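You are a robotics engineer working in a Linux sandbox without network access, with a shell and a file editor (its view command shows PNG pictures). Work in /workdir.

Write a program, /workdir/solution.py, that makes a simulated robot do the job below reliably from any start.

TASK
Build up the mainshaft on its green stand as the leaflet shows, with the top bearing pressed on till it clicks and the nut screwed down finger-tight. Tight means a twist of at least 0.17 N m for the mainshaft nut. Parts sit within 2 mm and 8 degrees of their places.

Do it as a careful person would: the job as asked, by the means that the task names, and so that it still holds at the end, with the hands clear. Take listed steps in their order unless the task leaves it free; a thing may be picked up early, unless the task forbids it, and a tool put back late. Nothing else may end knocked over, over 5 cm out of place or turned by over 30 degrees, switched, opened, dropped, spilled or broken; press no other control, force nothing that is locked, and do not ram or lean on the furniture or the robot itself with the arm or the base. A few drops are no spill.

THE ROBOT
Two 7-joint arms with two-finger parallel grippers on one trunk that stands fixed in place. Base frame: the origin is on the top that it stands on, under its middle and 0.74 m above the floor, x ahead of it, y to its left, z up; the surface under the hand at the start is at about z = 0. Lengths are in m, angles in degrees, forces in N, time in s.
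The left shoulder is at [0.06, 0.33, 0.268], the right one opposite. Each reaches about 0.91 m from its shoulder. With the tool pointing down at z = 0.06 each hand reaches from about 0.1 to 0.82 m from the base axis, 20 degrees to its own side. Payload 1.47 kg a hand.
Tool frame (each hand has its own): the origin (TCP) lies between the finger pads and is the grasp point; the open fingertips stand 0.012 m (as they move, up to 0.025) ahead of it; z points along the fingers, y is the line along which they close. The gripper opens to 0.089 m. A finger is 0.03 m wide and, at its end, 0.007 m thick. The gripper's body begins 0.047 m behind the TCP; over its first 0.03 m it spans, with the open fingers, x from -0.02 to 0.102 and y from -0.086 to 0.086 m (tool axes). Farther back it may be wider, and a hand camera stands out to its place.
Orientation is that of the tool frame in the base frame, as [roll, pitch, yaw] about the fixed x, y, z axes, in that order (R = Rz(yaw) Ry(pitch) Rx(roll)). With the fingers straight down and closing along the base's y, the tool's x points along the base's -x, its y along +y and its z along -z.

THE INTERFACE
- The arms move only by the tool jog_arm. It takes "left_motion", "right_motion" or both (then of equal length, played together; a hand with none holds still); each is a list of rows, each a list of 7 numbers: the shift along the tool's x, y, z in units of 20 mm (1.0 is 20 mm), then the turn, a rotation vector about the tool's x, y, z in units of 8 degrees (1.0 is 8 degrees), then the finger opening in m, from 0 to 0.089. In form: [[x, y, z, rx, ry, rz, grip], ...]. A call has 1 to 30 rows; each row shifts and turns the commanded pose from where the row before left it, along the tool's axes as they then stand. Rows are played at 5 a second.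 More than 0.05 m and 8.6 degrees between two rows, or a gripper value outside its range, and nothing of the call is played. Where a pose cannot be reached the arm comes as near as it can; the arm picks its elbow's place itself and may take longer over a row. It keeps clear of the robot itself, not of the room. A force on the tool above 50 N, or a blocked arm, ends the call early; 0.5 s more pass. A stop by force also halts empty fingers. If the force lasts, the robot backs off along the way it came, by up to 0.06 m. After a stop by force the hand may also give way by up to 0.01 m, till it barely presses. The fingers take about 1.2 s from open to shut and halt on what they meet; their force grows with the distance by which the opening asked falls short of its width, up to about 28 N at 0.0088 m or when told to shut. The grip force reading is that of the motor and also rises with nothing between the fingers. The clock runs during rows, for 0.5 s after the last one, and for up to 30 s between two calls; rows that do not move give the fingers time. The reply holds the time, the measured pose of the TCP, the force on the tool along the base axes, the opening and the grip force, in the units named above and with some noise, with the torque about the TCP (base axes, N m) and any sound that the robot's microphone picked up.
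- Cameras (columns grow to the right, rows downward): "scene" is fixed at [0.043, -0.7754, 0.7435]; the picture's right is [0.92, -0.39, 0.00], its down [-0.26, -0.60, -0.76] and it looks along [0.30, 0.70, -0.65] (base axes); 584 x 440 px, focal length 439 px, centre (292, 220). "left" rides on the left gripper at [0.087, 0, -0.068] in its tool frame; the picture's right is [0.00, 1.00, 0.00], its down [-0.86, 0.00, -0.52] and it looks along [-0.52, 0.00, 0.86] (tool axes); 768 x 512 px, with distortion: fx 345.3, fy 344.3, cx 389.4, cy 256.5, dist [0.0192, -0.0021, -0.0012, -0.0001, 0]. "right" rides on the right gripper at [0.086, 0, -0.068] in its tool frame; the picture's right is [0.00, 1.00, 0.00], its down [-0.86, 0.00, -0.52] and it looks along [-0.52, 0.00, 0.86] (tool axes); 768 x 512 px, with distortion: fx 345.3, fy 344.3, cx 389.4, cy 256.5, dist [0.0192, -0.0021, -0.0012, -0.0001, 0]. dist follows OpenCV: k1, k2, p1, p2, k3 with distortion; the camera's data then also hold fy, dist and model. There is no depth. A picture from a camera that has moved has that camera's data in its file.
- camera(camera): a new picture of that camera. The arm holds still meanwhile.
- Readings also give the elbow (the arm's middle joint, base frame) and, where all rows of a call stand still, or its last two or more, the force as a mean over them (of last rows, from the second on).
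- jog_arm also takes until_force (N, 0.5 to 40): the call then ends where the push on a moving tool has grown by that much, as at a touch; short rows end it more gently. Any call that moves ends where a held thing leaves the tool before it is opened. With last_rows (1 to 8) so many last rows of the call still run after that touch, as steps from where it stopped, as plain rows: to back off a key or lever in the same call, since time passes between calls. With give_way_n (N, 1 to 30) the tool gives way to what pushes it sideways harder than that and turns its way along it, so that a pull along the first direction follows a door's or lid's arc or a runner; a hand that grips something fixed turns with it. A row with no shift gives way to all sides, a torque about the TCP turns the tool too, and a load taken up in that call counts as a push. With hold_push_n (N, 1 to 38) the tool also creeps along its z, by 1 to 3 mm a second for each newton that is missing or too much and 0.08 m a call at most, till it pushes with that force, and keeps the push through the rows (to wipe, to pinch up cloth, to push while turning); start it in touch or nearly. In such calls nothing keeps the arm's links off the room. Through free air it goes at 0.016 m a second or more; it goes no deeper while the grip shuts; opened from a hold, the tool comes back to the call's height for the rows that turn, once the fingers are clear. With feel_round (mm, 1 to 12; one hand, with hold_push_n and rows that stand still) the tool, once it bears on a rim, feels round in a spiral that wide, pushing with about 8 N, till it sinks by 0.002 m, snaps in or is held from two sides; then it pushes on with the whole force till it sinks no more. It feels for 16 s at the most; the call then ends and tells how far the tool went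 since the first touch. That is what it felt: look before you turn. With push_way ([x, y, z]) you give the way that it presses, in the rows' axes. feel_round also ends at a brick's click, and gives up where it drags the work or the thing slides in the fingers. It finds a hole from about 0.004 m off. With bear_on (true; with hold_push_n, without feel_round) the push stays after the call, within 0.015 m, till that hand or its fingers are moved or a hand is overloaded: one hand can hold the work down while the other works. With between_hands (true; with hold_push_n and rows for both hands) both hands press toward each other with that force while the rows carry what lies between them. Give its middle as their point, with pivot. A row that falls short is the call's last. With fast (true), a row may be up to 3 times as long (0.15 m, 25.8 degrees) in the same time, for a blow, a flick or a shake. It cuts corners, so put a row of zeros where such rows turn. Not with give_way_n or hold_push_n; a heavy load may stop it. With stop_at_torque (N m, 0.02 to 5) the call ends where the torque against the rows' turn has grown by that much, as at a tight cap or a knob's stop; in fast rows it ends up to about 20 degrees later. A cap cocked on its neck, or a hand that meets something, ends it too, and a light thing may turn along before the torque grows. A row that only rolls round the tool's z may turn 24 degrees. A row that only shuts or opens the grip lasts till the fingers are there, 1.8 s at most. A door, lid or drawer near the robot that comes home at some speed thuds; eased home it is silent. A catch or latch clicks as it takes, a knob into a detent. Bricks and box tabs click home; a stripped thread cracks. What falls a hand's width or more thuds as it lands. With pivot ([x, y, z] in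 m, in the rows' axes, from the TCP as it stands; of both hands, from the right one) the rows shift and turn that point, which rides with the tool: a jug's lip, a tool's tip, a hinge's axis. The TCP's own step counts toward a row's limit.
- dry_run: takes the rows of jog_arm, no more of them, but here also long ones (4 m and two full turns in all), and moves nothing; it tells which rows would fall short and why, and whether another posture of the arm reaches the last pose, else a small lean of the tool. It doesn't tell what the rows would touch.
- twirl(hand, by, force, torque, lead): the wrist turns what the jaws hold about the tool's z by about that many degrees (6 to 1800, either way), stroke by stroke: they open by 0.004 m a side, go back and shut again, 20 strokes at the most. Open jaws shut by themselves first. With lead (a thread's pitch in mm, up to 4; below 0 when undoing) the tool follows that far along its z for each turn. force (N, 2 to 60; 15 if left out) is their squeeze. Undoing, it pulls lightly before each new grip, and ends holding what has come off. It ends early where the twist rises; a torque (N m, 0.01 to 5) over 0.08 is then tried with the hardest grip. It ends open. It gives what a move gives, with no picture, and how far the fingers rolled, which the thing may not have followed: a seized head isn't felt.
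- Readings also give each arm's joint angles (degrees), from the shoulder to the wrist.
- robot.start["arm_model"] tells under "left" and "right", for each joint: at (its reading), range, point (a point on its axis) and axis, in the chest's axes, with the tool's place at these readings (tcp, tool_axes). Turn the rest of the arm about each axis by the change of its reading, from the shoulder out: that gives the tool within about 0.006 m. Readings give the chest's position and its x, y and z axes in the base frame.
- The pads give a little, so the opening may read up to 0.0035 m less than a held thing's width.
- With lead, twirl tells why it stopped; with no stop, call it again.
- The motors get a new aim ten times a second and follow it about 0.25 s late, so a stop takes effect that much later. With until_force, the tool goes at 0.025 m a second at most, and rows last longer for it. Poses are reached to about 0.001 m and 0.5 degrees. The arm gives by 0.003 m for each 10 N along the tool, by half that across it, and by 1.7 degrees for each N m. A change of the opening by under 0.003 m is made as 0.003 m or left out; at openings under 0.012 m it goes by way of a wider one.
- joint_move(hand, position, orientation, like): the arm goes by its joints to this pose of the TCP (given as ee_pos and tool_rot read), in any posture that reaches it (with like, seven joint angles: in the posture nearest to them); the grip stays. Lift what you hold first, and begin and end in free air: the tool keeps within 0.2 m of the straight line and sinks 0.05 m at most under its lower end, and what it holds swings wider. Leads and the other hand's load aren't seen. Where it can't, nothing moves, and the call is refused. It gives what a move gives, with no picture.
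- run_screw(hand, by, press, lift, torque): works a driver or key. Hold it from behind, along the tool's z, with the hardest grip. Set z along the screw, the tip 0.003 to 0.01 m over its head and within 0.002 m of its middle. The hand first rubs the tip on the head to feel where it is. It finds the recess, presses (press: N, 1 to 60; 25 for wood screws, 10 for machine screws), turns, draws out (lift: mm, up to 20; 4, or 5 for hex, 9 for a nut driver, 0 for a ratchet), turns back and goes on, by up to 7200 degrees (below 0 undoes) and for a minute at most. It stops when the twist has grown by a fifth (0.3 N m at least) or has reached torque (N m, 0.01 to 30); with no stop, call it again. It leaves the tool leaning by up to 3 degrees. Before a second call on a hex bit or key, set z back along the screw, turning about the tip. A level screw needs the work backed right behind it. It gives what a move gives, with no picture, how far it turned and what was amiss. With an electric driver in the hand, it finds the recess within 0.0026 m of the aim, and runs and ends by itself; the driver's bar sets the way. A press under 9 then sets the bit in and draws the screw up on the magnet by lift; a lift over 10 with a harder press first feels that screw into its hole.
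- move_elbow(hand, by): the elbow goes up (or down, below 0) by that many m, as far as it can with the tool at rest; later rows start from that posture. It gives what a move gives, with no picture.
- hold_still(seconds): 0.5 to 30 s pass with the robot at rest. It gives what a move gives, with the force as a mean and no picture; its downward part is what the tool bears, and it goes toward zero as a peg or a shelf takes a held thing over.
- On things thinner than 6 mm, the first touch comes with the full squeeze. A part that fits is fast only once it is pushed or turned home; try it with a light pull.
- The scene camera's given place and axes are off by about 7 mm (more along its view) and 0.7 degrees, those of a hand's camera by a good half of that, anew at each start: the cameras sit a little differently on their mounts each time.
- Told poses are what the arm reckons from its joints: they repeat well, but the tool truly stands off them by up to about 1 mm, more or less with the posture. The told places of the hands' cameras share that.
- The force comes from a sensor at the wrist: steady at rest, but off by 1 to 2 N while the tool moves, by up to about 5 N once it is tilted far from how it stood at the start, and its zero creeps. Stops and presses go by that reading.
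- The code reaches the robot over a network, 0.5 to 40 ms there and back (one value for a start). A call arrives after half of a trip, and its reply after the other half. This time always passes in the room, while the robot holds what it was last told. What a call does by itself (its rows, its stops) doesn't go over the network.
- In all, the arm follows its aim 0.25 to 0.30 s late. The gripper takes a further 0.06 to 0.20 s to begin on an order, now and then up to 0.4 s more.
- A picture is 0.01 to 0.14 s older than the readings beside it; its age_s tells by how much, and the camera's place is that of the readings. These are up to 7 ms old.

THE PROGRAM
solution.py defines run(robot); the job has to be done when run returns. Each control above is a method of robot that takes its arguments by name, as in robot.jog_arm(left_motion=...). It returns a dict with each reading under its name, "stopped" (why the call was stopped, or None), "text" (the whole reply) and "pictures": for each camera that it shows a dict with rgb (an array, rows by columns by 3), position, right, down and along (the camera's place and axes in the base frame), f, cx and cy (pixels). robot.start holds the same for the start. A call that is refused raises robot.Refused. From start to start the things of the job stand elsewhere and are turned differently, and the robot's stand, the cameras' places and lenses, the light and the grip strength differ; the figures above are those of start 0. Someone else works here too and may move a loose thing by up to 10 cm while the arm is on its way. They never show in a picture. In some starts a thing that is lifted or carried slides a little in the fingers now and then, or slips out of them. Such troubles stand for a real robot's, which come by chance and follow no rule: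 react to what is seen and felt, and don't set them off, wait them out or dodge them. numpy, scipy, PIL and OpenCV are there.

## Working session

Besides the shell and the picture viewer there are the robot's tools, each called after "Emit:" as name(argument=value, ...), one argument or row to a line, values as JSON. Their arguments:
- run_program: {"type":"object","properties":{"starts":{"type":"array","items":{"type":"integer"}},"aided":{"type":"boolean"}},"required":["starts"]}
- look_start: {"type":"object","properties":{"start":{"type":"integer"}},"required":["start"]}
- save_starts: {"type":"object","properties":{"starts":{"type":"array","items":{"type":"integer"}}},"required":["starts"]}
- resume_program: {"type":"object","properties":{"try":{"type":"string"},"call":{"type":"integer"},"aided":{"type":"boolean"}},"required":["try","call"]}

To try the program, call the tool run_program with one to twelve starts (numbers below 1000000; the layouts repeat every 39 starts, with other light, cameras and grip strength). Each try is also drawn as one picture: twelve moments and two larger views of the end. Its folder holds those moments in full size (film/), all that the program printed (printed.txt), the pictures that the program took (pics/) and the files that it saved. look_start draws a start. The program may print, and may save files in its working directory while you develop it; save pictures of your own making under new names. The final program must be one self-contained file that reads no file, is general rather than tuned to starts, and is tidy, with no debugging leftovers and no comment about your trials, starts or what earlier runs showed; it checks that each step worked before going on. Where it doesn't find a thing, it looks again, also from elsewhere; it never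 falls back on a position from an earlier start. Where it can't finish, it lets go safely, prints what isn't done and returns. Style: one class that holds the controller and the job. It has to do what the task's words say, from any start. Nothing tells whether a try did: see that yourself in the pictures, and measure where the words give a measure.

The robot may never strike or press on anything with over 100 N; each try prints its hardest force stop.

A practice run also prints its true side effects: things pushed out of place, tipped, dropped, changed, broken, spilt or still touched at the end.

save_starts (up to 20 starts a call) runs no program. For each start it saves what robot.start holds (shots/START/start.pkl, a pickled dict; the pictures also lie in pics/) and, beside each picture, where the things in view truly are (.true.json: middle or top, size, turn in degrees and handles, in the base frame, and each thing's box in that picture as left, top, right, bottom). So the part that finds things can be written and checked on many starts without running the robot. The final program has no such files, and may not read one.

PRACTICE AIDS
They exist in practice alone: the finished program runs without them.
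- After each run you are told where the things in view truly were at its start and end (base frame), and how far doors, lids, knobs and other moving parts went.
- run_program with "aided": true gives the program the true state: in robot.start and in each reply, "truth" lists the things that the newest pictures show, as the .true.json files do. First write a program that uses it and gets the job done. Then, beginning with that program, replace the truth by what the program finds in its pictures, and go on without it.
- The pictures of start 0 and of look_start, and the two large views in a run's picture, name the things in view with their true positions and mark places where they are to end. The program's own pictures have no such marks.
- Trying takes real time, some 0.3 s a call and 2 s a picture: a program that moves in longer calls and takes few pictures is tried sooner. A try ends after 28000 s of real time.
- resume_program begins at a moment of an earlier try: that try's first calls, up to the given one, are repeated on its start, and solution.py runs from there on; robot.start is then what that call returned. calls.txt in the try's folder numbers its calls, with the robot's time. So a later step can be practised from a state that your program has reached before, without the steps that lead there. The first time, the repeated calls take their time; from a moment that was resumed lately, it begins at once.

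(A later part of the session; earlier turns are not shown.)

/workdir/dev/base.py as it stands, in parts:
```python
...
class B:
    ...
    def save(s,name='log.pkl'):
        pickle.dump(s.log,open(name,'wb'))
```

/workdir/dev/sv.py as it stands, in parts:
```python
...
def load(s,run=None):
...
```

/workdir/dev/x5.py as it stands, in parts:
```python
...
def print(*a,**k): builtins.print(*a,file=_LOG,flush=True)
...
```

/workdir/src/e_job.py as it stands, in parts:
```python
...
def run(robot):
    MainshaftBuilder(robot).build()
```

View /workdir/m_173.png

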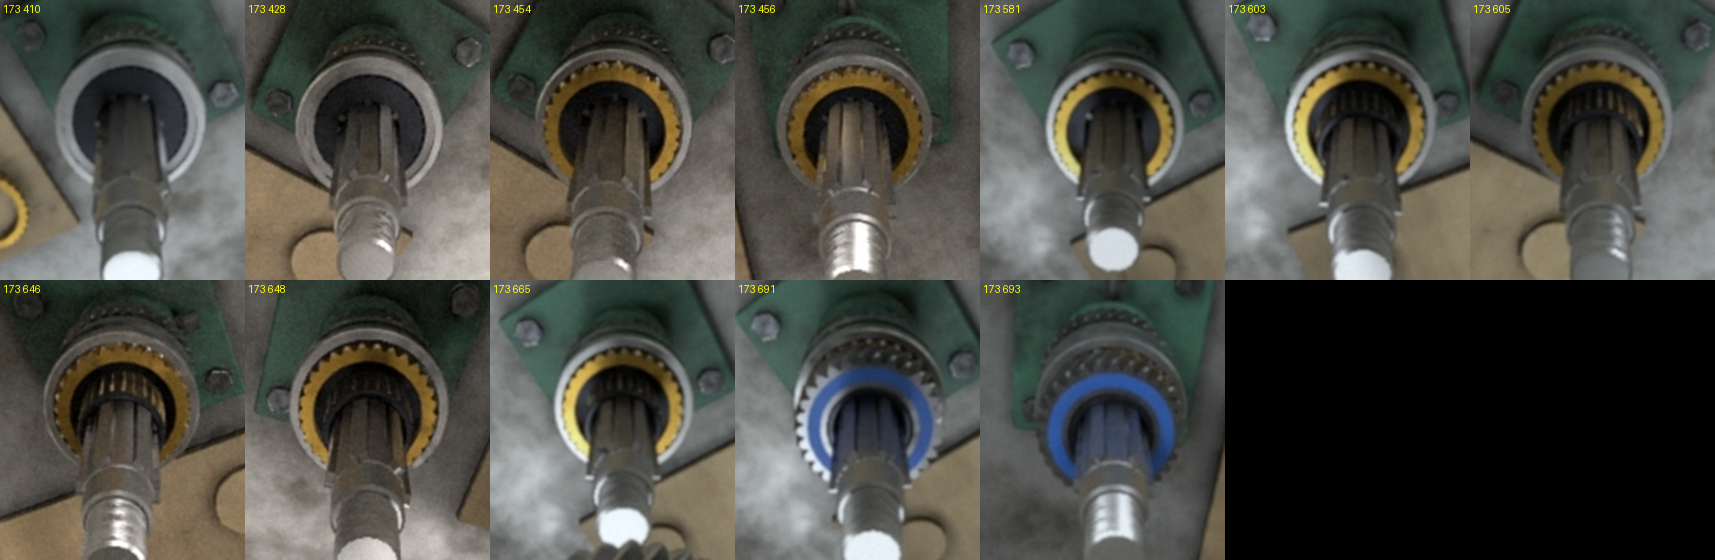

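View /workdir/m_175.png

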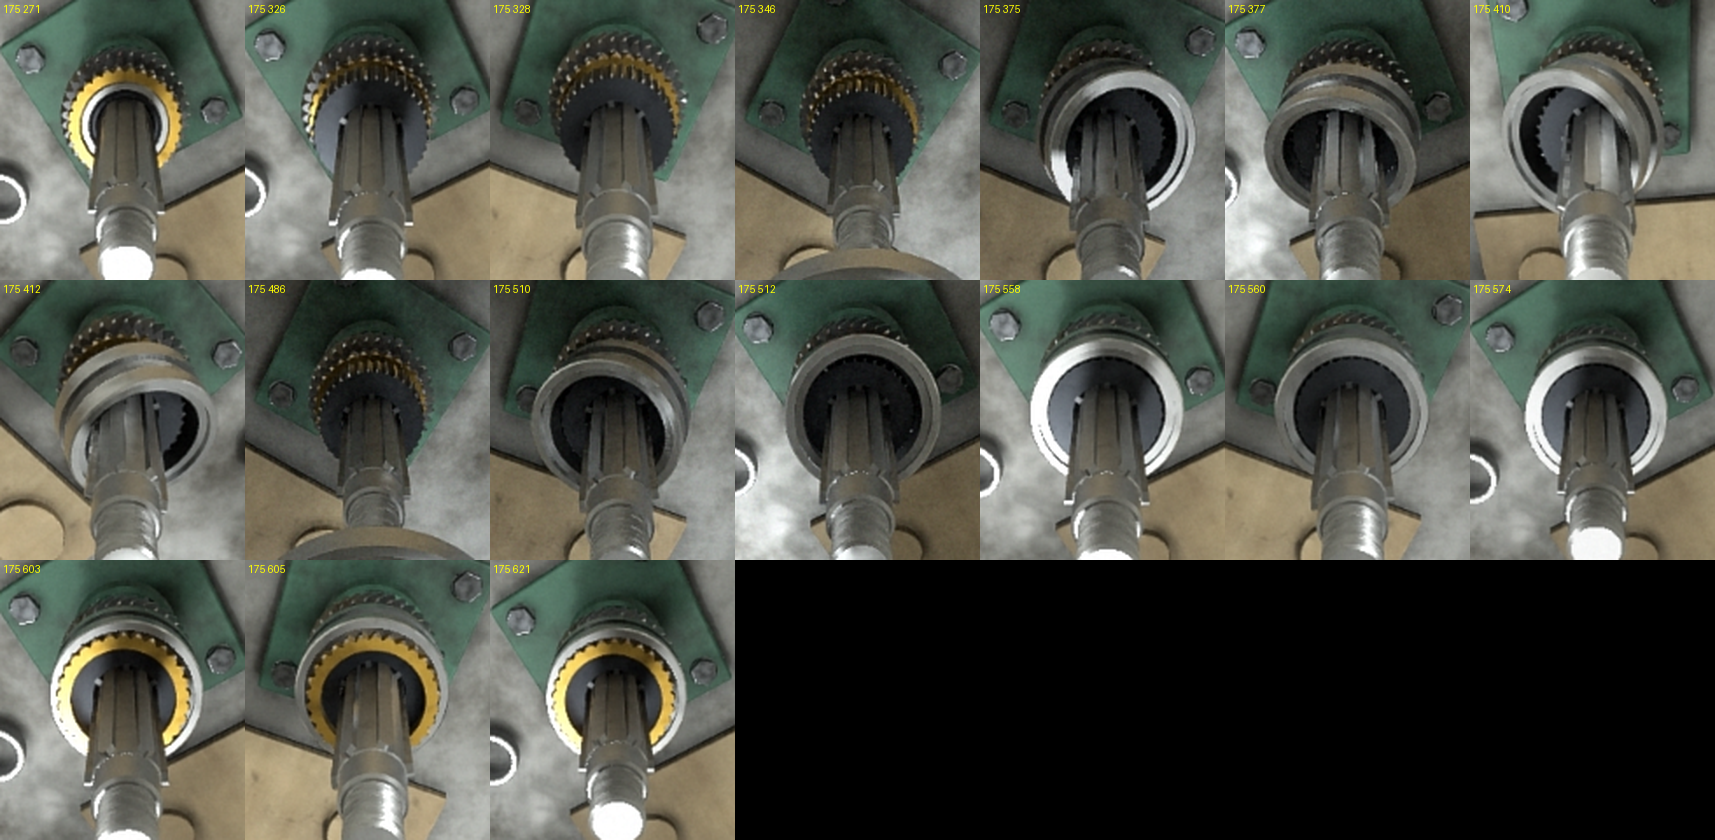

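```bash
cd /workdir; python - <<'E'
import re,glob,collections,numpy as np
D=collections.defaultdict(list)
for f in sorted(glob.glob('runs/029_*/log.txt')+glob.glob('runs/03[23]_*/log.txt')+glob.glob('runs/040_*/log.txt')):
    L=open(f).read().splitlines(); last=None
    for i,l in enumerate(L):
        m=re.search(r'on shaft (\S+) (\S+)/(\S+) (\w+) \[.*\] tilt (\d+) score (\S+)',l)
        if m and l.split('on shaft')[1]!=last:
            last=l.split('on shaft')[1]
            off=any('take off' in x for x in L[i+1:i+4])
            D[m[4]].append((float(m[1]),float(m[2]),float(m[3]),int(m[5]),float(m[6]),off,f.split('/')[1]))
for k,v in D.items():
    a=np.array([x[:5] for x in v if not x[5]])
    print(k,len(a),'h %.1f..%.1f aside max %.1f first min %.2f tilt max %d (>=5: %d) score min %.2f med %.2f'%(a[:,0].min(),a[:,0].max(),a[:,1].max(),a[:,2].min(),a[:,3].max(),(a[:,3]>=5).sum(),a[:,4].min(),np.median(a[:,4])))
    for x in v:
        if x[5] and k!='shift': print('     off',x)
E
```

```text
copper 48 h -2.4..0.5 aside max 1.4 first min 0.73 tilt max 2 (>=5: 0) score min 0.73 med 0.86
needle 96 h -3.2..2.4 aside max 2.5 first min 0.31 tilt max 7 (>=5: 2) score min 0.43 med 0.57
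     off (-0.2, 2.4, 0.02, 10, 0.55, True, '029_start99')
     off (7.9, 2.5, 0.38, 4, 0.43, True, '029_start99')
     off (-0.9, 3.0, 0.49, 6, 0.54, True, '029_start99')
     off (3.3, 2.8, 0.39, 5, 0.5, True, '033_start141')
     off (2.8, 0.1, 0.61, 1, 0.66, True, '033_start148')
     off (3.1, 0.5, 0.49, 1, 0.49, True, '033_start154')
     off (1.6, 1.9, 0.18, 9, 0.55, True, '040_start162')
red 48 h -2.1..2.4 aside max 1.7 first min 0.72 tilt max 3 (>=5: 0) score min 0.72 med 0.82
     off (3.4, 0.7, 0.86, 3, 0.86, True, '032_start122')
     off (3.5, 1.1, 0.78, 2, 0.78, True, '040_start169')
brass 99 h -0.3..4.3 aside max 5.2 first min 0.66 tilt max 5 (>=5: 1) score min 0.66 med 0.81
     off (3.2, 6.7, 0.23, 15, 0.88, True, '029_start87')
     off (4.5, 3.6, 0.27, 8, 0.85, True, '029_start87')
     off (3.3, 1.9, 0.86, 1, 0.86, True, '029_start88')
     off (3.7, 5.0, 0.63, 6, 0.91, True, '029_start88')
     off (3.0, 1.0, 0.81, 6, 0.81, True, '032_start123')
     off (3.5, 6.2, 0.2, 16, 0.68, True, '033_start147')
     off (3.1, 1.4, 0.82, 1, 0.82, True, '033_start154')
     off (3.3, 2.1, 0.74, 9, 0.79, True, '040_start174')
hub 48 h -3.0..1.3 aside max 1.2 first min 0.35 tilt max 4 (>=5: 0) score min 0.35 med 0.43
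shift 48 h -1.5..2.4 aside max 1.7 first min 0.61 tilt max 4 (>=5: 0) score min 0.61 med 0.65
blue 48 h -0.1..2.8 aside max 1.4 first min 0.90 tilt max 3 (>=5: 0) score min 0.90 med 0.98
     off (4.8, 0.5, 0.95, 3, 0.95, True, '029_start106')
     off (17.1, 1.1, 0.41, 9, 0.93, True, '032_start123')
     off (4.4, 1.3, 0.94, 6, 0.94, True, '033_start146')
     off (3.0, 1.0, 1.0, 2, 1.0, True, '033_start154')
     off (3.0, 1.1, 1.02, 1, 1.02, True, '033_start154')
     off (14.6, 0.8, 0.78, 7, 0.99, True, '040_start172')
yellow 48 h -0.6..2.3 aside max 1.2 first min 0.84 tilt max 2 (>=5: 0) score min 0.84 med 0.92
spacer 48 h -1.2..1.1 aside max 1.3 first min 0.67 tilt max 3 (>=5: 0) score min 0.67 med 0.80
green 48 h -0.5..2.2 aside max 1.2 first min 0.69 tilt max 3 (>=5: 0) score min 0.69 med 0.81
bearing 101 h -1.5..3.4 aside max 1.3 first min 0.14 tilt max 2 (>=5: 0) score min 0.14 med 0.78
washer 47 h -0.2..2.7 aside max 1.6 first min 0.44 tilt max 5 (>=5: 1) score min 0.46 med 0.56
nut 94 h -0.8..10.2 aside max 1.0 first min 0.20 tilt max 2 (>=5: 0) score min 0.54 med 0.65
```

Emit:
run_program(
  starts=[180,181,182,183,184,185,187,188,189,191,192,194],
)

```text
start 180: the program ran to its end; ended at 1270 s after 960 calls; force stops 0; side effects: none; picture: runs/042_start180/film.png
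truly, at the start (base frame, m): copper thrust ring middle [0.244, -0.061, 0.019], turned -89.0 degrees; needle bearing middle [0.38, 0.077, 0.013], turned 111.0 degrees; red-ringed gear middle [0.438, 0.199, 0.022], turned 100.0 degrees; brass synchro ring middle [0.24, 0.17, 0.02], turned -57.0 degrees; synchro hub middle [0.149, 0.089, 0.009], turned 28.0 degrees; grooved shift sleeve middle [0.325, 0.17, 0.021], turned -35.0 degrees; brass synchro ring middle [0.33, -0.146, 0.02], turned -23.0 degrees; needle bearing middle [0.316, -0.283, 0.018], turned -109.0 degrees; blue-ringed gear middle [0.147, -0.034, 0.013], turned 87.0 degrees; yellow-ringed gear middle [0.413, 0.339, 0.018], turned -6.0 degrees; distance sleeve middle [0.231, 0.25, 0.015], turned -171.0 degrees; green-ringed gear middle [0.378, -0.258, 0.017], turned -28.0 degrees; black lock washer middle [0.325, 0.34, 0.019], turned 53.0 degrees; mainshaft bearing middle [0.332, -0.05, 0.016], turned 11.0 degrees; mainshaft nut middle [0.093, 0.21, 0.007], turned 176.0 degrees
truly, at the end (base frame, m): mainshaft nut middle [0.235, 0.115, 0.012], turned -160.0 degrees; pump gear middle [0.26, 0.46, 0.036], turned -90.0 degrees; wooden gear block middle [0.26, 0.46, 0.013], turned -90.0 degrees
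The grip on the mainshaft nut did not hold.
Mishap: the mainshaft nut slipped out of the fingers.
Mishap: the mainshaft nut is not where it was seen.
Mishap: the mainshaft nut is not where it was seen.
Mishap: no way was found to the mainshaft nut.
Mishap: no way was found to the mainshaft nut.
Mishap: no way was found to the mainshaft nut.
Mishap: no way was found to the mainshaft nut.
Not done: mainshaft nut.

start 181: the program ran to its end; ended at 1455 s after 1107 calls; force stops 0; side effects: none; picture: runs/042_start181/film.png
truly, at the start (base frame, m): copper thrust ring middle [0.24, -0.12, 0.019], turned -90.0 degrees; needle bearing middle [0.155, 0.072, 0.013], turned -46.0 degrees; red-ringed gear middle [0.43, 0.19, 0.022], turned 38.0 degrees; brass synchro ring middle [0.24, 0.12, 0.02], turned -57.0 degrees; synchro hub middle [0.44, -0.276, 0.018], turned 112.0 degrees; grooved shift sleeve middle [0.409, -0.003, 0.012], turned -62.0 degrees; brass synchro ring middle [0.325, -0.205, 0.02], turned -24.0 degrees; needle bearing middle [0.093, 0.024, 0.013], turned -118.0 degrees; blue-ringed gear middle [0.292, -0.41, 0.013], turned -21.0 degrees; yellow-ringed gear middle [0.18, 0.212, 0.013], turned 97.0 degrees; distance sleeve middle [0.328, 0.231, 0.015], turned -159.0 degrees; green-ringed gear middle [0.21, -0.054, 0.012], turned -165.0 degrees; black lock washer middle [0.325, 0.29, 0.019], turned 53.0 degrees; mainshaft bearing middle [0.125, -0.075, 0.007], turned -24.0 degrees; mainshaft nut middle [0.367, 0.099, 0.016], turned -57.0 degrees; left gear board middle [0.325, 0.205, 0.009], turned -90.0 degrees
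truly, at the end (base frame, m): red-ringed gear middle [0.279, 0.001, 0.071], turned 6.0 degrees; grooved shift sleeve middle [0.28, 0.001, 0.093], turned -32.0 degrees; brass synchro ring middle [0.28, 0.0, 0.105], turned 8.0 degrees; blue-ringed gear middle [0.28, 0.0, 0.115], turned 70.0 degrees; yellow-ringed gear middle [0.28, 0.0, 0.137], turned 30.0 degrees; black lock washer middle [0.316, 0.065, 0.007], turned 146.0 degrees; mainshaft bearing middle [0.28, 0.0, 0.18], turned -46.0 degrees; mainshaft nut middle [0.367, 0.099, 0.016], turned -57.0 degrees; flange nut middle [0.29, 0.636, 0.082], turned -90.0 degrees; pump cover middle [0.29, 0.58, 0.069], turned -90.0 degrees; brass wear plate middle [0.29, 0.58, 0.055], turned -90.0 degrees; flange nut middle [0.29, 0.524, 0.082], turned -90.0 degrees; pump gear middle [0.26, 0.41, 0.036], turned -90.0 degrees; wooden gear block middle [0.26, 0.41, 0.013], turned -90.0 degrees
Mishap: the shift sleeve is not where it was seen.
Mishap: the needle bearing slipped out of the fingers.
The grip on the distance sleeve did not hold.
The lock washer does not sit right and is taken off again.
The lock washer does not sit right and is taken off again.
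Mishap: the lock washer slipped out of the fingers.
Mishap: the lock washer is not where it was seen.
Mishap: the lock washer is not where it was seen.
Mishap: the lock washer is not where it was seen.
Mishap: the lock washer was not found.
Mishap: no way was found to the lock washer.
Mishap: no way was found to the lock washer.
Not done: lock washer, mainshaft nut.

start 182: the program ran to its end; ended at 1203 s after 833 calls; force stops 0; side effects: none; picture: runs/042_start182/film.png
truly, at the start (base frame, m): copper thrust ring middle [0.211, -0.079, 0.019], turned -95.0 degrees; needle bearing middle [0.404, 0.13, 0.018], turned 56.0 degrees; red-ringed gear middle [0.388, 0.206, 0.022], turned 24.0 degrees; brass synchro ring middle [0.19, 0.17, 0.02], turned -57.0 degrees; synchro hub middle [0.397, -0.219, 0.018], turned 145.0 degrees; grooved shift sleeve middle [0.275, 0.17, 0.021], turned -35.0 degrees; brass synchro ring middle [0.289, -0.172, 0.02], turned -29.0 degrees; needle bearing middle [0.322, -0.311, 0.018], turned 136.0 degrees; blue-ringed gear middle [0.17, -0.193, 0.022], turned -39.0 degrees; yellow-ringed gear middle [0.119, 0.025, 0.009], turned -86.0 degrees; green-ringed gear middle [0.3, -0.066, 0.017], turned 57.0 degrees; black lock washer middle [0.275, 0.34, 0.019], turned 53.0 degrees; mainshaft bearing middle [0.113, -0.09, 0.007], turned 101.0 degrees; mainshaft nut middle [0.34, 0.03, 0.007], turned -176.0 degrees; mainshaft leaflet middle [0.573, 0.067, 0.133], turned -90.0 degrees
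truly, at the end (base frame, m): red-ringed gear middle [0.231, 0.049, 0.071], turned -7.0 degrees; grooved shift sleeve middle [0.23, 0.05, 0.093], turned -45.0 degrees; brass synchro ring middle [0.23, 0.049, 0.105], turned 1.0 degrees; blue-ringed gear middle [0.231, 0.05, 0.115], turned -21.0 degrees; yellow-ringed gear middle [0.23, 0.05, 0.137], turned -92.0 degrees; distance sleeve middle [0.23, 0.05, 0.151], turned 172.0 degrees; green-ringed gear middle [0.23, 0.05, 0.165], turned 90.0 degrees; black lock washer middle [0.23, 0.05, 0.189], turned 19.0 degrees; mainshaft bearing middle [0.23, 0.05, 0.18], turned 132.0 degrees; mainshaft nut middle [0.23, 0.05, 0.197], turned 139.0 degrees; wooden gear block middle [0.21, 0.46, 0.013], turned -90.0 degrees
The mainshaft is built up, with the bearing pressed home and the nut tight.

start 183: the program ran to its end; ended at 1159 s after 816 calls; force stops 0; side effects: none; picture: runs/042_start183/film.png
truly, at the start (base frame, m): copper thrust ring middle [0.24, -0.12, 0.019], turned -90.0 degrees; needle bearing middle [0.059, 0.188, 0.013], turned 108.0 degrees; red-ringed gear middle [0.404, 0.252, 0.022], turned 33.0 degrees; brass synchro ring middle [0.221, 0.119, 0.02], turned -57.0 degrees; synchro hub middle [0.403, -0.203, 0.018], turned 178.0 degrees; grooved shift sleeve middle [0.348, 0.009, 0.018], turned -139.0 degrees; brass synchro ring middle [0.325, -0.205, 0.02], turned -24.0 degrees; needle bearing middle [0.454, 0.007, 0.013], turned 27.0 degrees; blue-ringed gear middle [0.223, -0.421, 0.013], turned -66.0 degrees; yellow-ringed gear middle [0.398, 0.158, 0.018], turned -82.0 degrees; distance sleeve middle [0.216, 0.02, 0.011], turned -135.0 degrees; green-ringed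 gear middle [0.198, -0.052, 0.008], turned -7.0 degrees; black lock washer middle [0.306, 0.289, 0.019], turned 53.0 degrees; mainshaft bearing middle [0.21, -0.258, 0.016], turned -164.0 degrees; mainshaft nut middle [0.458, 0.074, 0.007], turned 64.0 degrees
truly, at the end (base frame, m): copper thrust ring middle [0.28, 0.0, 0.056], turned -84.0 degrees; red-ringed gear middle [0.281, 0.001, 0.071], turned 16.0 degrees; brass synchro ring middle [0.282, 0.0, 0.105], turned -66.0 degrees; grooved shift sleeve middle [0.28, 0.0, 0.093], turned 171.0 degrees; blue-ringed gear middle [0.281, 0.0, 0.115], turned -37.0 degrees; yellow-ringed gear middle [0.28, 0.0, 0.137], turned -91.0 degrees; distance sleeve middle [0.28, 0.001, 0.151], turned -165.0 degrees; green-ringed gear middle [0.28, 0.0, 0.165], turned -32.0 degrees; black lock washer middle [0.28, 0.0, 0.189], turned -13.0 degrees; mainshaft bearing middle [0.28, 0.0, 0.18], turned -136.0 degrees; mainshaft nut middle [0.28, 0.0, 0.197], turned -17.0 degrees; pump gear middle [0.26, 0.41, 0.036], turned -90.0 degrees; wooden gear block middle [0.26, 0.41, 0.013], turned -90.0 degrees
Mishap: the copper thrust ring slipped out of the fingers.
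The mainshaft is built up, with the bearing pressed home and the nut tight.

start 184: the program ran to its end; ended at 1193 s after 842 calls; force stops 0; side effects: none; picture: runs/042_start184/film.png
truly, at the start (base frame, m): copper thrust ring middle [0.195, -0.361, 0.019], turned -88.0 degrees; needle bearing middle [0.08, 0.108, 0.013], turned -134.0 degrees; red-ringed gear middle [0.367, 0.032, 0.022], turned -122.0 degrees; brass synchro ring middle [0.187, -0.138, 0.02], turned -57.0 degrees; synchro hub middle [0.202, -0.64, 0.009], turned 13.0 degrees; grooved shift sleeve middle [0.35, -0.156, 0.021], turned -152.0 degrees; brass synchro ring middle [0.284, -0.442, 0.02], turned -22.0 degrees; needle bearing middle [0.055, -0.413, 0.013], turned 33.0 degrees; blue-ringed gear middle [0.325, -0.297, 0.017], turned 63.0 degrees; yellow-ringed gear middle [0.054, -0.11, 0.009], turned -171.0 degrees; distance sleeve middle [0.319, -0.064, 0.015], turned 55.0 degrees; green-ringed gear middle [0.389, -0.417, 0.017], turned -78.0 degrees; black lock washer middle [0.272, 0.032, 0.019], turned 53.0 degrees; mainshaft bearing middle [0.319, -0.644, 0.007], turned -92.0 degrees; mainshaft nut middle [0.144, -0.223, 0.007], turned -65.0 degrees; mainshaft leaflet middle [0.543, -0.2, 0.133], turned -88.0 degrees
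truly, at the end (base frame, m): red-ringed gear middle [0.229, -0.249, 0.071], turned -77.0 degrees; brass synchro ring middle [0.229, -0.25, 0.081], turned -96.0 degrees; grooved shift sleeve middle [0.231, -0.249, 0.093], turned -148.0 degrees; brass synchro ring middle [0.23, -0.249, 0.105], turned 31.0 degrees; blue-ringed gear middle [0.23, -0.249, 0.115], turned 65.0 degrees; yellow-ringed gear middle [0.23, -0.25, 0.137], turned 151.0 degrees; distance sleeve middle [0.23, -0.25, 0.151], turned 31.0 degrees; green-ringed gear middle [0.23, -0.25, 0.165], turned -28.0 degrees; black lock washer middle [0.23, -0.25, 0.189], turned 12.0 degrees; mainshaft bearing middle [0.23, -0.25, 0.18], turned -30.0 degrees; mainshaft nut middle [0.23, -0.25, 0.197], turned -8.0 degrees; flange nut middle [0.24, 0.386, 0.082], turned -90.0 degrees; pump cover middle [0.24, 0.33, 0.069], turned -90.0 degrees; right gear board middle [0.284, -0.442, 0.009], turned -88.0 degrees
Mishap: the needle bearing is not where it was seen.
The shift sleeve does not sit right and is taken off again.
The shift sleeve does not sit right and is taken off again.
The mainshaft is built up, with the bearing pressed home and the nut tight.

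start 185: the program ran to its end; ended at 1060 s after 734 calls; force stops 0; side effects: none; picture: runs/042_start185/film.png
truly, at the start (base frame, m): copper thrust ring middle [0.147, -0.063, 0.019], turned -91.0 degrees; needle bearing middle [0.063, 0.205, 0.013], turned -70.0 degrees; red-ringed gear middle [0.433, 0.382, 0.022], turned -61.0 degrees; brass synchro ring middle [0.24, 0.22, 0.02], turned -57.0 degrees; synchro hub middle [0.197, -0.252, 0.018], turned 155.0 degrees; grooved shift sleeve middle [0.431, 0.047, 0.012], turned 132.0 degrees; brass synchro ring middle [0.23, -0.149, 0.02], turned -25.0 degrees; needle bearing middle [0.353, 0.054, 0.013], turned 154.0 degrees; blue-ringed gear middle [0.308, -0.239, 0.022], turned 178.0 degrees; yellow-ringed gear middle [0.391, 0.255, 0.018], turned -122.0 degrees; green-ringed gear middle [0.462, 0.14, 0.008], turned 82.0 degrees; black lock washer middle [0.325, 0.39, 0.019], turned 53.0 degrees; mainshaft bearing middle [0.156, 0.031, 0.007], turned 106.0 degrees; mainshaft nut middle [0.166, 0.153, 0.007], turned -151.0 degrees; mainshaft leaflet middle [0.612, 0.076, 0.133], turned -94.0 degrees; flange nut middle [0.29, 0.624, 0.082], turned -90.0 degrees
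truly, at the end (base frame, m): red-ringed gear middle [0.28, 0.101, 0.071], turned -72.0 degrees; brass synchro ring middle [0.28, 0.1, 0.105], turned -86.0 degrees; grooved shift sleeve middle [0.28, 0.101, 0.093], turned 122.0 degrees; blue-ringed gear middle [0.28, 0.1, 0.115], turned -134.0 degrees; yellow-ringed gear middle [0.28, 0.1, 0.137], turned -148.0 degrees; distance sleeve middle [0.28, 0.1, 0.151], turned -145.0 degrees; green-ringed gear middle [0.28, 0.1, 0.165], turned 148.0 degrees; black lock washer middle [0.28, 0.1, 0.189], turned -3.0 degrees; mainshaft bearing middle [0.28, 0.1, 0.18], turned 109.0 degrees; mainshaft nut middle [0.28, 0.1, 0.197], turned -158.0 degrees; pump gear middle [0.26, 0.51, 0.036], turned -90.0 degrees; wooden gear block middle [0.26, 0.51, 0.013], turned -90.0 degrees
The mainshaft is built up, with the bearing pressed home and the nut tight.

start 187: the program ran to its end; ended at 1215 s after 833 calls; force stops 0; side effects: none; picture: runs/042_start187/film.png
truly, at the start (base frame, m): copper thrust ring middle [0.24, -0.22, 0.019], turned -90.0 degrees; needle bearing middle [0.088, -0.009, 0.013], turned -72.0 degrees; red-ringed gear middle [0.337, 0.095, 0.022], turned -29.0 degrees; brass synchro ring middle [0.24, 0.02, 0.02], turned -57.0 degrees; synchro hub middle [0.363, -0.47, 0.009], turned 147.0 degrees; grooved shift sleeve middle [0.414, -0.014, 0.021], turned 68.0 degrees; brass synchro ring middle [0.325, -0.305, 0.02], turned -24.0 degrees; needle bearing middle [0.066, -0.14, 0.013], turned -173.0 degrees; blue-ringed gear middle [0.421, -0.353, 0.022], turned 102.0 degrees; yellow-ringed gear middle [0.425, 0.1, 0.018], turned -13.0 degrees; distance sleeve middle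 [0.222, -0.123, 0.013], turned -36.0 degrees; green-ringed gear middle [0.397, -0.174, 0.015], turned -158.0 degrees; black lock washer middle [0.325, 0.19, 0.019], turned 53.0 degrees; mainshaft bearing middle [0.408, -0.093, 0.007], turned -88.0 degrees; mainshaft nut middle [0.121, 0.187, 0.007], turned -94.0 degrees; right gear board middle [0.325, -0.305, 0.009], turned -90.0 degrees
truly, at the end (base frame, m): red-ringed gear middle [0.28, -0.099, 0.071], turned -47.0 degrees; grooved shift sleeve middle [0.279, -0.099, 0.093], turned 32.0 degrees; brass synchro ring middle [0.28, -0.1, 0.105], turned 18.0 degrees; blue-ringed gear middle [0.281, -0.1, 0.115], turned 155.0 degrees; yellow-ringed gear middle [0.28, -0.1, 0.137], turned -31.0 degrees; distance sleeve middle [0.28, -0.1, 0.151], turned -120.0 degrees; green-ringed gear middle [0.28, -0.1, 0.165], turned 153.0 degrees; black lock washer middle [0.28, -0.1, 0.189], turned 39.0 degrees; mainshaft bearing middle [0.28, -0.1, 0.18], turned -78.0 degrees; mainshaft nut middle [0.28, -0.1, 0.197], turned -63.0 degrees
The shift sleeve does not sit right and is taken off again.
The shift sleeve does not sit right and is taken off again.
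The grip on the mainshaft nut did not hold.
The mainshaft is built up, with the bearing pressed home and the nut tight.

start 188: the program ran to its end; ended at 1129 s after 778 calls; force stops 0; side effects: none; picture: runs/042_start188/film.png
truly, at the start (base frame, m): copper thrust ring middle [0.248, -0.107, 0.019], turned -89.0 degrees; needle bearing middle [0.429, 0.285, 0.022], turned -124.0 degrees; red-ringed gear middle [0.34, 0.085, 0.022], turned 16.0 degrees; brass synchro ring middle [0.24, 0.12, 0.02], turned -57.0 degrees; synchro hub middle [0.436, -0.211, 0.018], turned -153.0 degrees; grooved shift sleeve middle [0.06, 0.128, 0.012], turned -160.0 degrees; brass synchro ring middle [0.335, -0.191, 0.02], turned -23.0 degrees; needle bearing middle [0.162, -0.264, 0.013], turned 51.0 degrees; blue-ringed gear middle [0.366, 0.003, 0.013], turned 163.0 degrees; yellow-ringed gear middle [0.115, -0.01, 0.009], turned -60.0 degrees; distance sleeve middle [0.207, 0.298, 0.015], turned 99.0 degrees; green-ringed gear middle [0.128, -0.09, 0.008], turned 112.0 degrees; black lock washer middle [0.325, 0.29, 0.019], turned 53.0 degrees; mainshaft bearing middle [0.428, -0.079, 0.016], turned -152.0 degrees; mainshaft nut middle [0.187, -0.004, 0.007], turned 149.0 degrees; left gear board middle [0.325, 0.205, 0.009], turned -90.0 degrees
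truly, at the end (base frame, m): red-ringed gear middle [0.281, 0.0, 0.071], turned 34.0 degrees; grooved shift sleeve middle [0.28, 0.001, 0.093], turned -166.0 degrees; brass synchro ring middle [0.28, 0.0, 0.105], turned 7.0 degrees; blue-ringed gear middle [0.28, 0.0, 0.115], turned 127.0 degrees; yellow-ringed gear middle [0.28, 0.0, 0.137], turned -92.0 degrees; distance sleeve middle [0.28, 0.0, 0.151], turned 54.0 degrees; green-ringed gear middle [0.28, 0.0, 0.165], turned 147.0 degrees; black lock washer middle [0.28, 0.0, 0.189], turned -22.0 degrees; mainshaft bearing middle [0.28, 0.0, 0.18], turned -123.0 degrees; mainshaft nut middle [0.28, 0.0, 0.197], turned 137.0 degrees; flange nut middle [0.29, 0.636, 0.082], turned -90.0 degrees; pump cover middle [0.29, 0.58, 0.069], turned -90.0 degrees
The shift sleeve does not sit right and is taken off again.
The mainshaft is built up, with the bearing pressed home and the nut tight.

start 189: the program ran to its end; ended at 1246 s after 848 calls; force stops 0; side effects: none; picture: runs/042_start189/film.png
truly, at the start (base frame, m): copper thrust ring middle [0.24, -0.52, 0.019], turned -90.0 degrees; needle bearing middle [0.377, -0.424, 0.013], turned 114.0 degrees; red-ringed gear middle [0.16, -0.135, 0.022], turned -106.0 degrees; brass synchro ring middle [0.179, -0.297, 0.02], turned -52.0 degrees; synchro hub middle [0.202, -0.804, 0.009], turned 25.0 degrees; grooved shift sleeve middle [0.109, -0.478, 0.012], turned -45.0 degrees; brass synchro ring middle [0.325, -0.605, 0.02], turned -24.0 degrees; needle bearing middle [0.318, -0.706, 0.022], turned 32.0 degrees; blue-ringed gear middle [0.12, -0.709, 0.013], turned 147.0 degrees; yellow-ringed gear middle [0.306, -0.246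, 0.018], turned 96.0 degrees; distance sleeve middle [0.444, -0.274, 0.006], turned 174.0 degrees; green-ringed gear middle [0.437, -0.434, 0.008], turned -97.0 degrees; black lock washer middle [0.249, -0.12, 0.019], turned 58.0 degrees; mainshaft bearing middle [0.141, -0.609, 0.007], turned 72.0 degrees; mainshaft nut middle [0.355, -0.159, 0.016], turned -149.0 degrees; flange nut middle [0.29, 0.124, 0.082], turned -90.0 degrees
truly, at the end (base frame, m): red-ringed gear middle [0.279, -0.401, 0.071], turned 170.0 degrees; grooved shift sleeve middle [0.28, -0.4, 0.093], turned -86.0 degrees; green-ringed gear middle [0.28, -0.4, 0.165], turned -27.0 degrees; black lock washer middle [0.28, -0.4, 0.189], turned 22.0 degrees; mainshaft bearing middle [0.28, -0.4, 0.18], turned 126.0 degrees; pump cover middle [0.29, 0.18, 0.069], turned -90.0 degrees; brass wear plate middle [0.29, 0.18, 0.055], turned -90.0 degrees; right gear board middle [0.325, -0.605, 0.009], turned -90.0 degrees; flange nut middle [0.29, 0.124, 0.082], turned -90.0 degrees; oil pump leaflet middle [0.619, 0.18, 0.133], turned -90.0 degrees
The grip on the shift sleeve did not hold.
Mishap: the shift sleeve is not where it was seen.
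The needle bearing does not sit right and is taken off again.
The needle bearing does not sit right and is taken off again.
The needle bearing does not sit right and is taken off again.
The lock washer does not sit right and is taken off again.
The mainshaft is built up, with the bearing pressed home and the nut tight.

start 191: the program ran to its end; ended at 1292 s after 901 calls; force stops 0; side effects: none; picture: runs/042_start191/film.png
truly, at the start (base frame, m): copper thrust ring middle [0.24, -0.12, 0.019], turned -90.0 degrees; red-ringed gear middle [0.432, 0.291, 0.022], turned 96.0 degrees; brass synchro ring middle [0.24, 0.12, 0.02], turned -57.0 degrees; synchro hub middle [0.418, -0.119, 0.018], turned 1.0 degrees; grooved shift sleeve middle [0.166, -0.014, 0.012], turned 75.0 degrees; brass synchro ring middle [0.325, -0.205, 0.02], turned -24.0 degrees; needle bearing middle [0.292, -0.064, 0.017], turned -167.0 degrees; blue-ringed gear middle [0.131, -0.116, 0.013], turned 142.0 degrees; yellow-ringed gear middle [0.37, 0.027, 0.009], turned 132.0 degrees; green-ringed gear middle [0.446, -0.193, 0.017], turned 172.0 degrees; black lock washer middle [0.325, 0.29, 0.019], turned 53.0 degrees; mainshaft bearing middle [0.406, -0.376, 0.007], turned -177.0 degrees; mainshaft nut middle [0.38, -0.049, 0.007], turned 8.0 degrees; right gear board middle [0.325, -0.205, 0.009], turned -90.0 degrees; left gear board middle [0.325, 0.205, 0.009], turned -90.0 degrees; mainshaft leaflet middle [0.609, 0.038, 0.133], turned -85.0 degrees
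truly, at the end (base frame, m): red-ringed gear middle [0.281, 0.0, 0.071], turned 80.0 degrees; grooved shift sleeve middle [0.28, 0.0, 0.093], turned 73.0 degrees; brass synchro ring middle [0.28, 0.0, 0.105], turned 13.0 degrees; blue-ringed gear middle [0.28, 0.0, 0.115], turned 159.0 degrees; yellow-ringed gear middle [0.28, 0.0, 0.137], turned 89.0 degrees; distance sleeve middle [0.28, 0.0, 0.151], turned -38.0 degrees; green-ringed gear middle [0.28, 0.0, 0.165], turned -148.0 degrees; black lock washer middle [0.28, 0.001, 0.189], turned -20.0 degrees; mainshaft bearing middle [0.28, 0.0, 0.18], turned -102.0 degrees; mainshaft nut middle [0.28, 0.0, 0.197], turned 41.0 degrees; flange nut middle [0.29, 0.636, 0.082], turned -90.0 degrees; pump cover middle [0.29, 0.58, 0.069], turned -90.0 degrees; brass wear plate middle [0.29, 0.58, 0.055], turned -90.0 degrees; flange nut middle [0.29, 0.524, 0.082], turned -90.0 degrees; pump gear middle [0.26, 0.41, 0.036], turned -90.0 degrees; wooden gear block middle [0.26, 0.41, 0.013], turned -90.0 degrees
The brass synchro ring does not sit right and is taken off again.
The needle bearing does not sit right and is taken off again.
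The mainshaft is built up, with the bearing pressed home and the nut tight.

start 192: the program ran to its end; ended at 1159 s after 789 calls; force stops 0; side effects: none; picture: runs/042_start192/film.png
truly, at the start (base frame, m): copper thrust ring middle [0.24, -0.17, 0.019], turned -90.0 degrees; needle bearing middle [0.381, -0.02, 0.013], turned 5.0 degrees; red-ringed gear middle [0.431, 0.195, 0.022], turned -152.0 degrees; brass synchro ring middle [0.256, 0.07, 0.02], turned -56.0 degrees; synchro hub middle [0.393, -0.138, 0.018], turned -40.0 degrees; grooved shift sleeve middle [0.125, -0.086, 0.012], turned -120.0 degrees; brass synchro ring middle [0.325, -0.255, 0.02], turned -24.0 degrees; needle bearing middle [0.443, -0.008, 0.013], turned 156.0 degrees; blue-ringed gear middle [0.128, -0.24, 0.013], turned -33.0 degrees; yellow-ringed gear middle [0.085, 0.154, 0.009], turned 8.0 degrees; distance sleeve middle [0.157, 0.089, 0.006], turned -112.0 degrees; green-ringed gear middle [0.329, -0.433, 0.008], turned -128.0 degrees; black lock washer middle [0.338, 0.242, 0.019], turned 54.0 degrees; mainshaft bearing middle [0.433, -0.207, 0.016], turned 88.0 degrees; mainshaft nut middle [0.218, 0.163, 0.016], turned -27.0 degrees; right gear board middle [0.325, -0.255, 0.009], turned -90.0 degrees
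truly, at the end (base frame, m): red-ringed gear middle [0.279, -0.05, 0.071], turned 176.0 degrees; brass synchro ring middle [0.28, -0.05, 0.105], turned -85.0 degrees; grooved shift sleeve middle [0.28, -0.05, 0.093], turned -96.0 degrees; brass synchro ring middle [0.279, -0.05, 0.081], turned -4.0 degrees; blue-ringed gear middle [0.28, -0.05, 0.115], turned -125.0 degrees; yellow-ringed gear middle [0.28, -0.05, 0.137], turned 28.0 degrees; distance sleeve middle [0.28, -0.05, 0.151], turned -97.0 degrees; green-ringed gear middle [0.28, -0.05, 0.165], turned -92.0 degrees; black lock washer middle [0.28, -0.051, 0.189], turned 38.0 degrees; mainshaft bearing middle [0.28, -0.05, 0.18], turned 98.0 degrees; mainshaft nut middle [0.28, -0.05, 0.197], turned 18.0 degrees; flange nut middle [0.29, 0.586, 0.082], turned -90.0 degrees; pump cover middle [0.29, 0.53, 0.069], turned -90.0 degrees; brass wear plate middle [0.29, 0.53, 0.055], turned -90.0 degrees; flange nut middle [0.29, 0.474, 0.082], turned -90.0 degrees
The shift sleeve does not sit right and is taken off again.
The lock washer does not sit right and is taken off again.
The mainshaft is built up, with the bearing pressed home and the nut tight.

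start 194: the program ran to its end; ended at 1080 s after 752 calls; force stops 0; side effects: none; picture: runs/042_start194/film.png
truly, at the start (base frame, m): copper thrust ring middle [0.213, -0.242, 0.019], turned -97.0 degrees; needle bearing middle [0.424, 0.092, 0.022], turned -34.0 degrees; red-ringed gear middle [0.43, 0.167, 0.022], turned 47.0 degrees; brass synchro ring middle [0.233, 0.028, 0.02], turned -59.0 degrees; synchro hub middle [0.398, -0.327, 0.018], turned 49.0 degrees; grooved shift sleeve middle [0.303, 0.12, 0.021], turned 167.0 degrees; brass synchro ring middle [0.287, -0.337, 0.02], turned -31.0 degrees; needle bearing middle [0.141, -0.382, 0.017], turned -174.0 degrees; blue-ringed gear middle [0.158, -0.108, 0.013], turned 90.0 degrees; yellow-ringed gear middle [0.389, -0.128, 0.009], turned -72.0 degrees; distance sleeve middle [0.211, 0.108, 0.015], turned -34.0 degrees; green-ringed gear middle [0.392, -0.428, 0.017], turned 52.0 degrees; black lock washer middle [0.324, 0.195, 0.019], turned 51.0 degrees; mainshaft bearing middle [0.144, -0.454, 0.013], turned 113.0 degrees; mainshaft nut middle [0.363, -0.059, 0.007], turned -42.0 degrees; left gear board middle [0.321, 0.11, 0.009], turned -92.0 degrees
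truly, at the end (base frame, m): red-ringed gear middle [0.281, -0.099, 0.071], turned 15.0 degrees; brass synchro ring middle [0.28, -0.1, 0.105], turned -90.0 degrees; grooved shift sleeve middle [0.28, -0.099, 0.093], turned 157.0 degrees; blue-ringed gear middle [0.28, -0.1, 0.115], turned 90.0 degrees; yellow-ringed gear middle [0.28, -0.1, 0.137], turned -91.0 degrees; distance sleeve middle [0.28, -0.1, 0.151], turned -34.0 degrees; green-ringed gear middle [0.28, -0.1, 0.165], turned 87.0 degrees; black lock washer middle [0.28, -0.1, 0.189], turned 45.0 degrees; mainshaft bearing middle [0.28, -0.1, 0.18], turned -93.0 degrees; mainshaft nut middle [0.28, -0.1, 0.197], turned -28.0 degrees; pump cover middle [0.29, 0.48, 0.069], turned -90.0 degrees; brass wear plate middle [0.29, 0.48, 0.055], turned -90.0 degrees
The mainshaft is built up, with the bearing pressed home and the nut tight.
```

```bash
cd /workdir; cat > /tmp/near.py <<'E'
import sys,glob,json,numpy as np
from PIL import Image, ImageDraw
def crops(run,P,lo,n=7,R=0.06):
    out=[]
    for f in sorted(glob.glob(f'/workdir/runs/{run}/pics/*.png')):
        k=int(f.split('/')[-1].split('_')[0])
        if k<lo or 'scene' in f: continue
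        j=json.load(open(f[:-3]+'json')); p=np.array(j['position']); A=np.array([j['right'],j['down'],j['along']])
        l=A@(np.array(P)-p); u=j['cx']+j['f']*l[0]/l[2]; v=j['cy']+j['f']*l[1]/l[2]
        if l[2]<0.05 or not(30<u<738 and 30<v<482): continue
        r=R*345/l[2]
        im=Image.open(f).convert('RGB').crop((int(u-r),int(v-r),int(u+r),int(v+r))).resize((230,230),Image.LANCZOS)
        ImageDraw.Draw(im).text((3,3),run[-3:]+' '+str(k)+' d%.2f'%l[2],fill=(255,255,0)); out.append((np.linalg.norm(l),k,im))
    return [x[2] for x in sorted(sorted(out,key=lambda x:x[0])[:n],key=lambda x:x[1])]
def sheet(ims,name,c=7):
    M=Image.new('RGB',(230*c,230*((len(ims)+c-1)//c)))
    for i,im in enumerate(ims): M.paste(im,(230*(i%c),230*(i//c)))
    M.save(name)
if __name__=='__main__':
    sheet(crops('042_start180',(0.235,0.115,0.012),800,14)+crops('042_start181',(0.316,0.065,0.007),900,14),'/workdir/m.png')
E
python /tmp/near.py; grep -c . runs/042_start180/calls.txt; ls runs/042_start180/pics | grep png | tail -130 | tr '\n' ' ' | sed 's/.png//g; s/_right/r/g; s/_left/l/g'
```

```text
960
444l 447l 453r 455r 464r 497r 500r 506l 508l 517l 554l 557l 561l 563l 572l 595l 597l 603r 605r 614r 656r 658r 662r 664r 673r 697r 699r 710r 712r 718l 720l 730l 736l 738l 745r 747r 757r 759r 770r 772r 774r 776r 778r 780r 782r 784r 789l 791l 793l 797l 800l 802l 805l 807l 810l 813l 815l 817l 820l 823l 825l 827l 830l 834r 836r 838r 840r 842r 844r 846r 848r 851r 855r 857r 860r 862r 864r 866r 869r 872r 874r 876r 879l 881l 884l 887l 889l 891l 895l 899l 901l 903l 906l 910l 912l 914l 916l 918l 923r 925r 927r 929r 932r 934r 936r 938r 940r 942r 945r 947r 949r 951r 954r 956r 960l 962l 965l 968l 970l 973l 976l 978l 980l 982l 985l 989l 991l 994l 996l 998l 
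```

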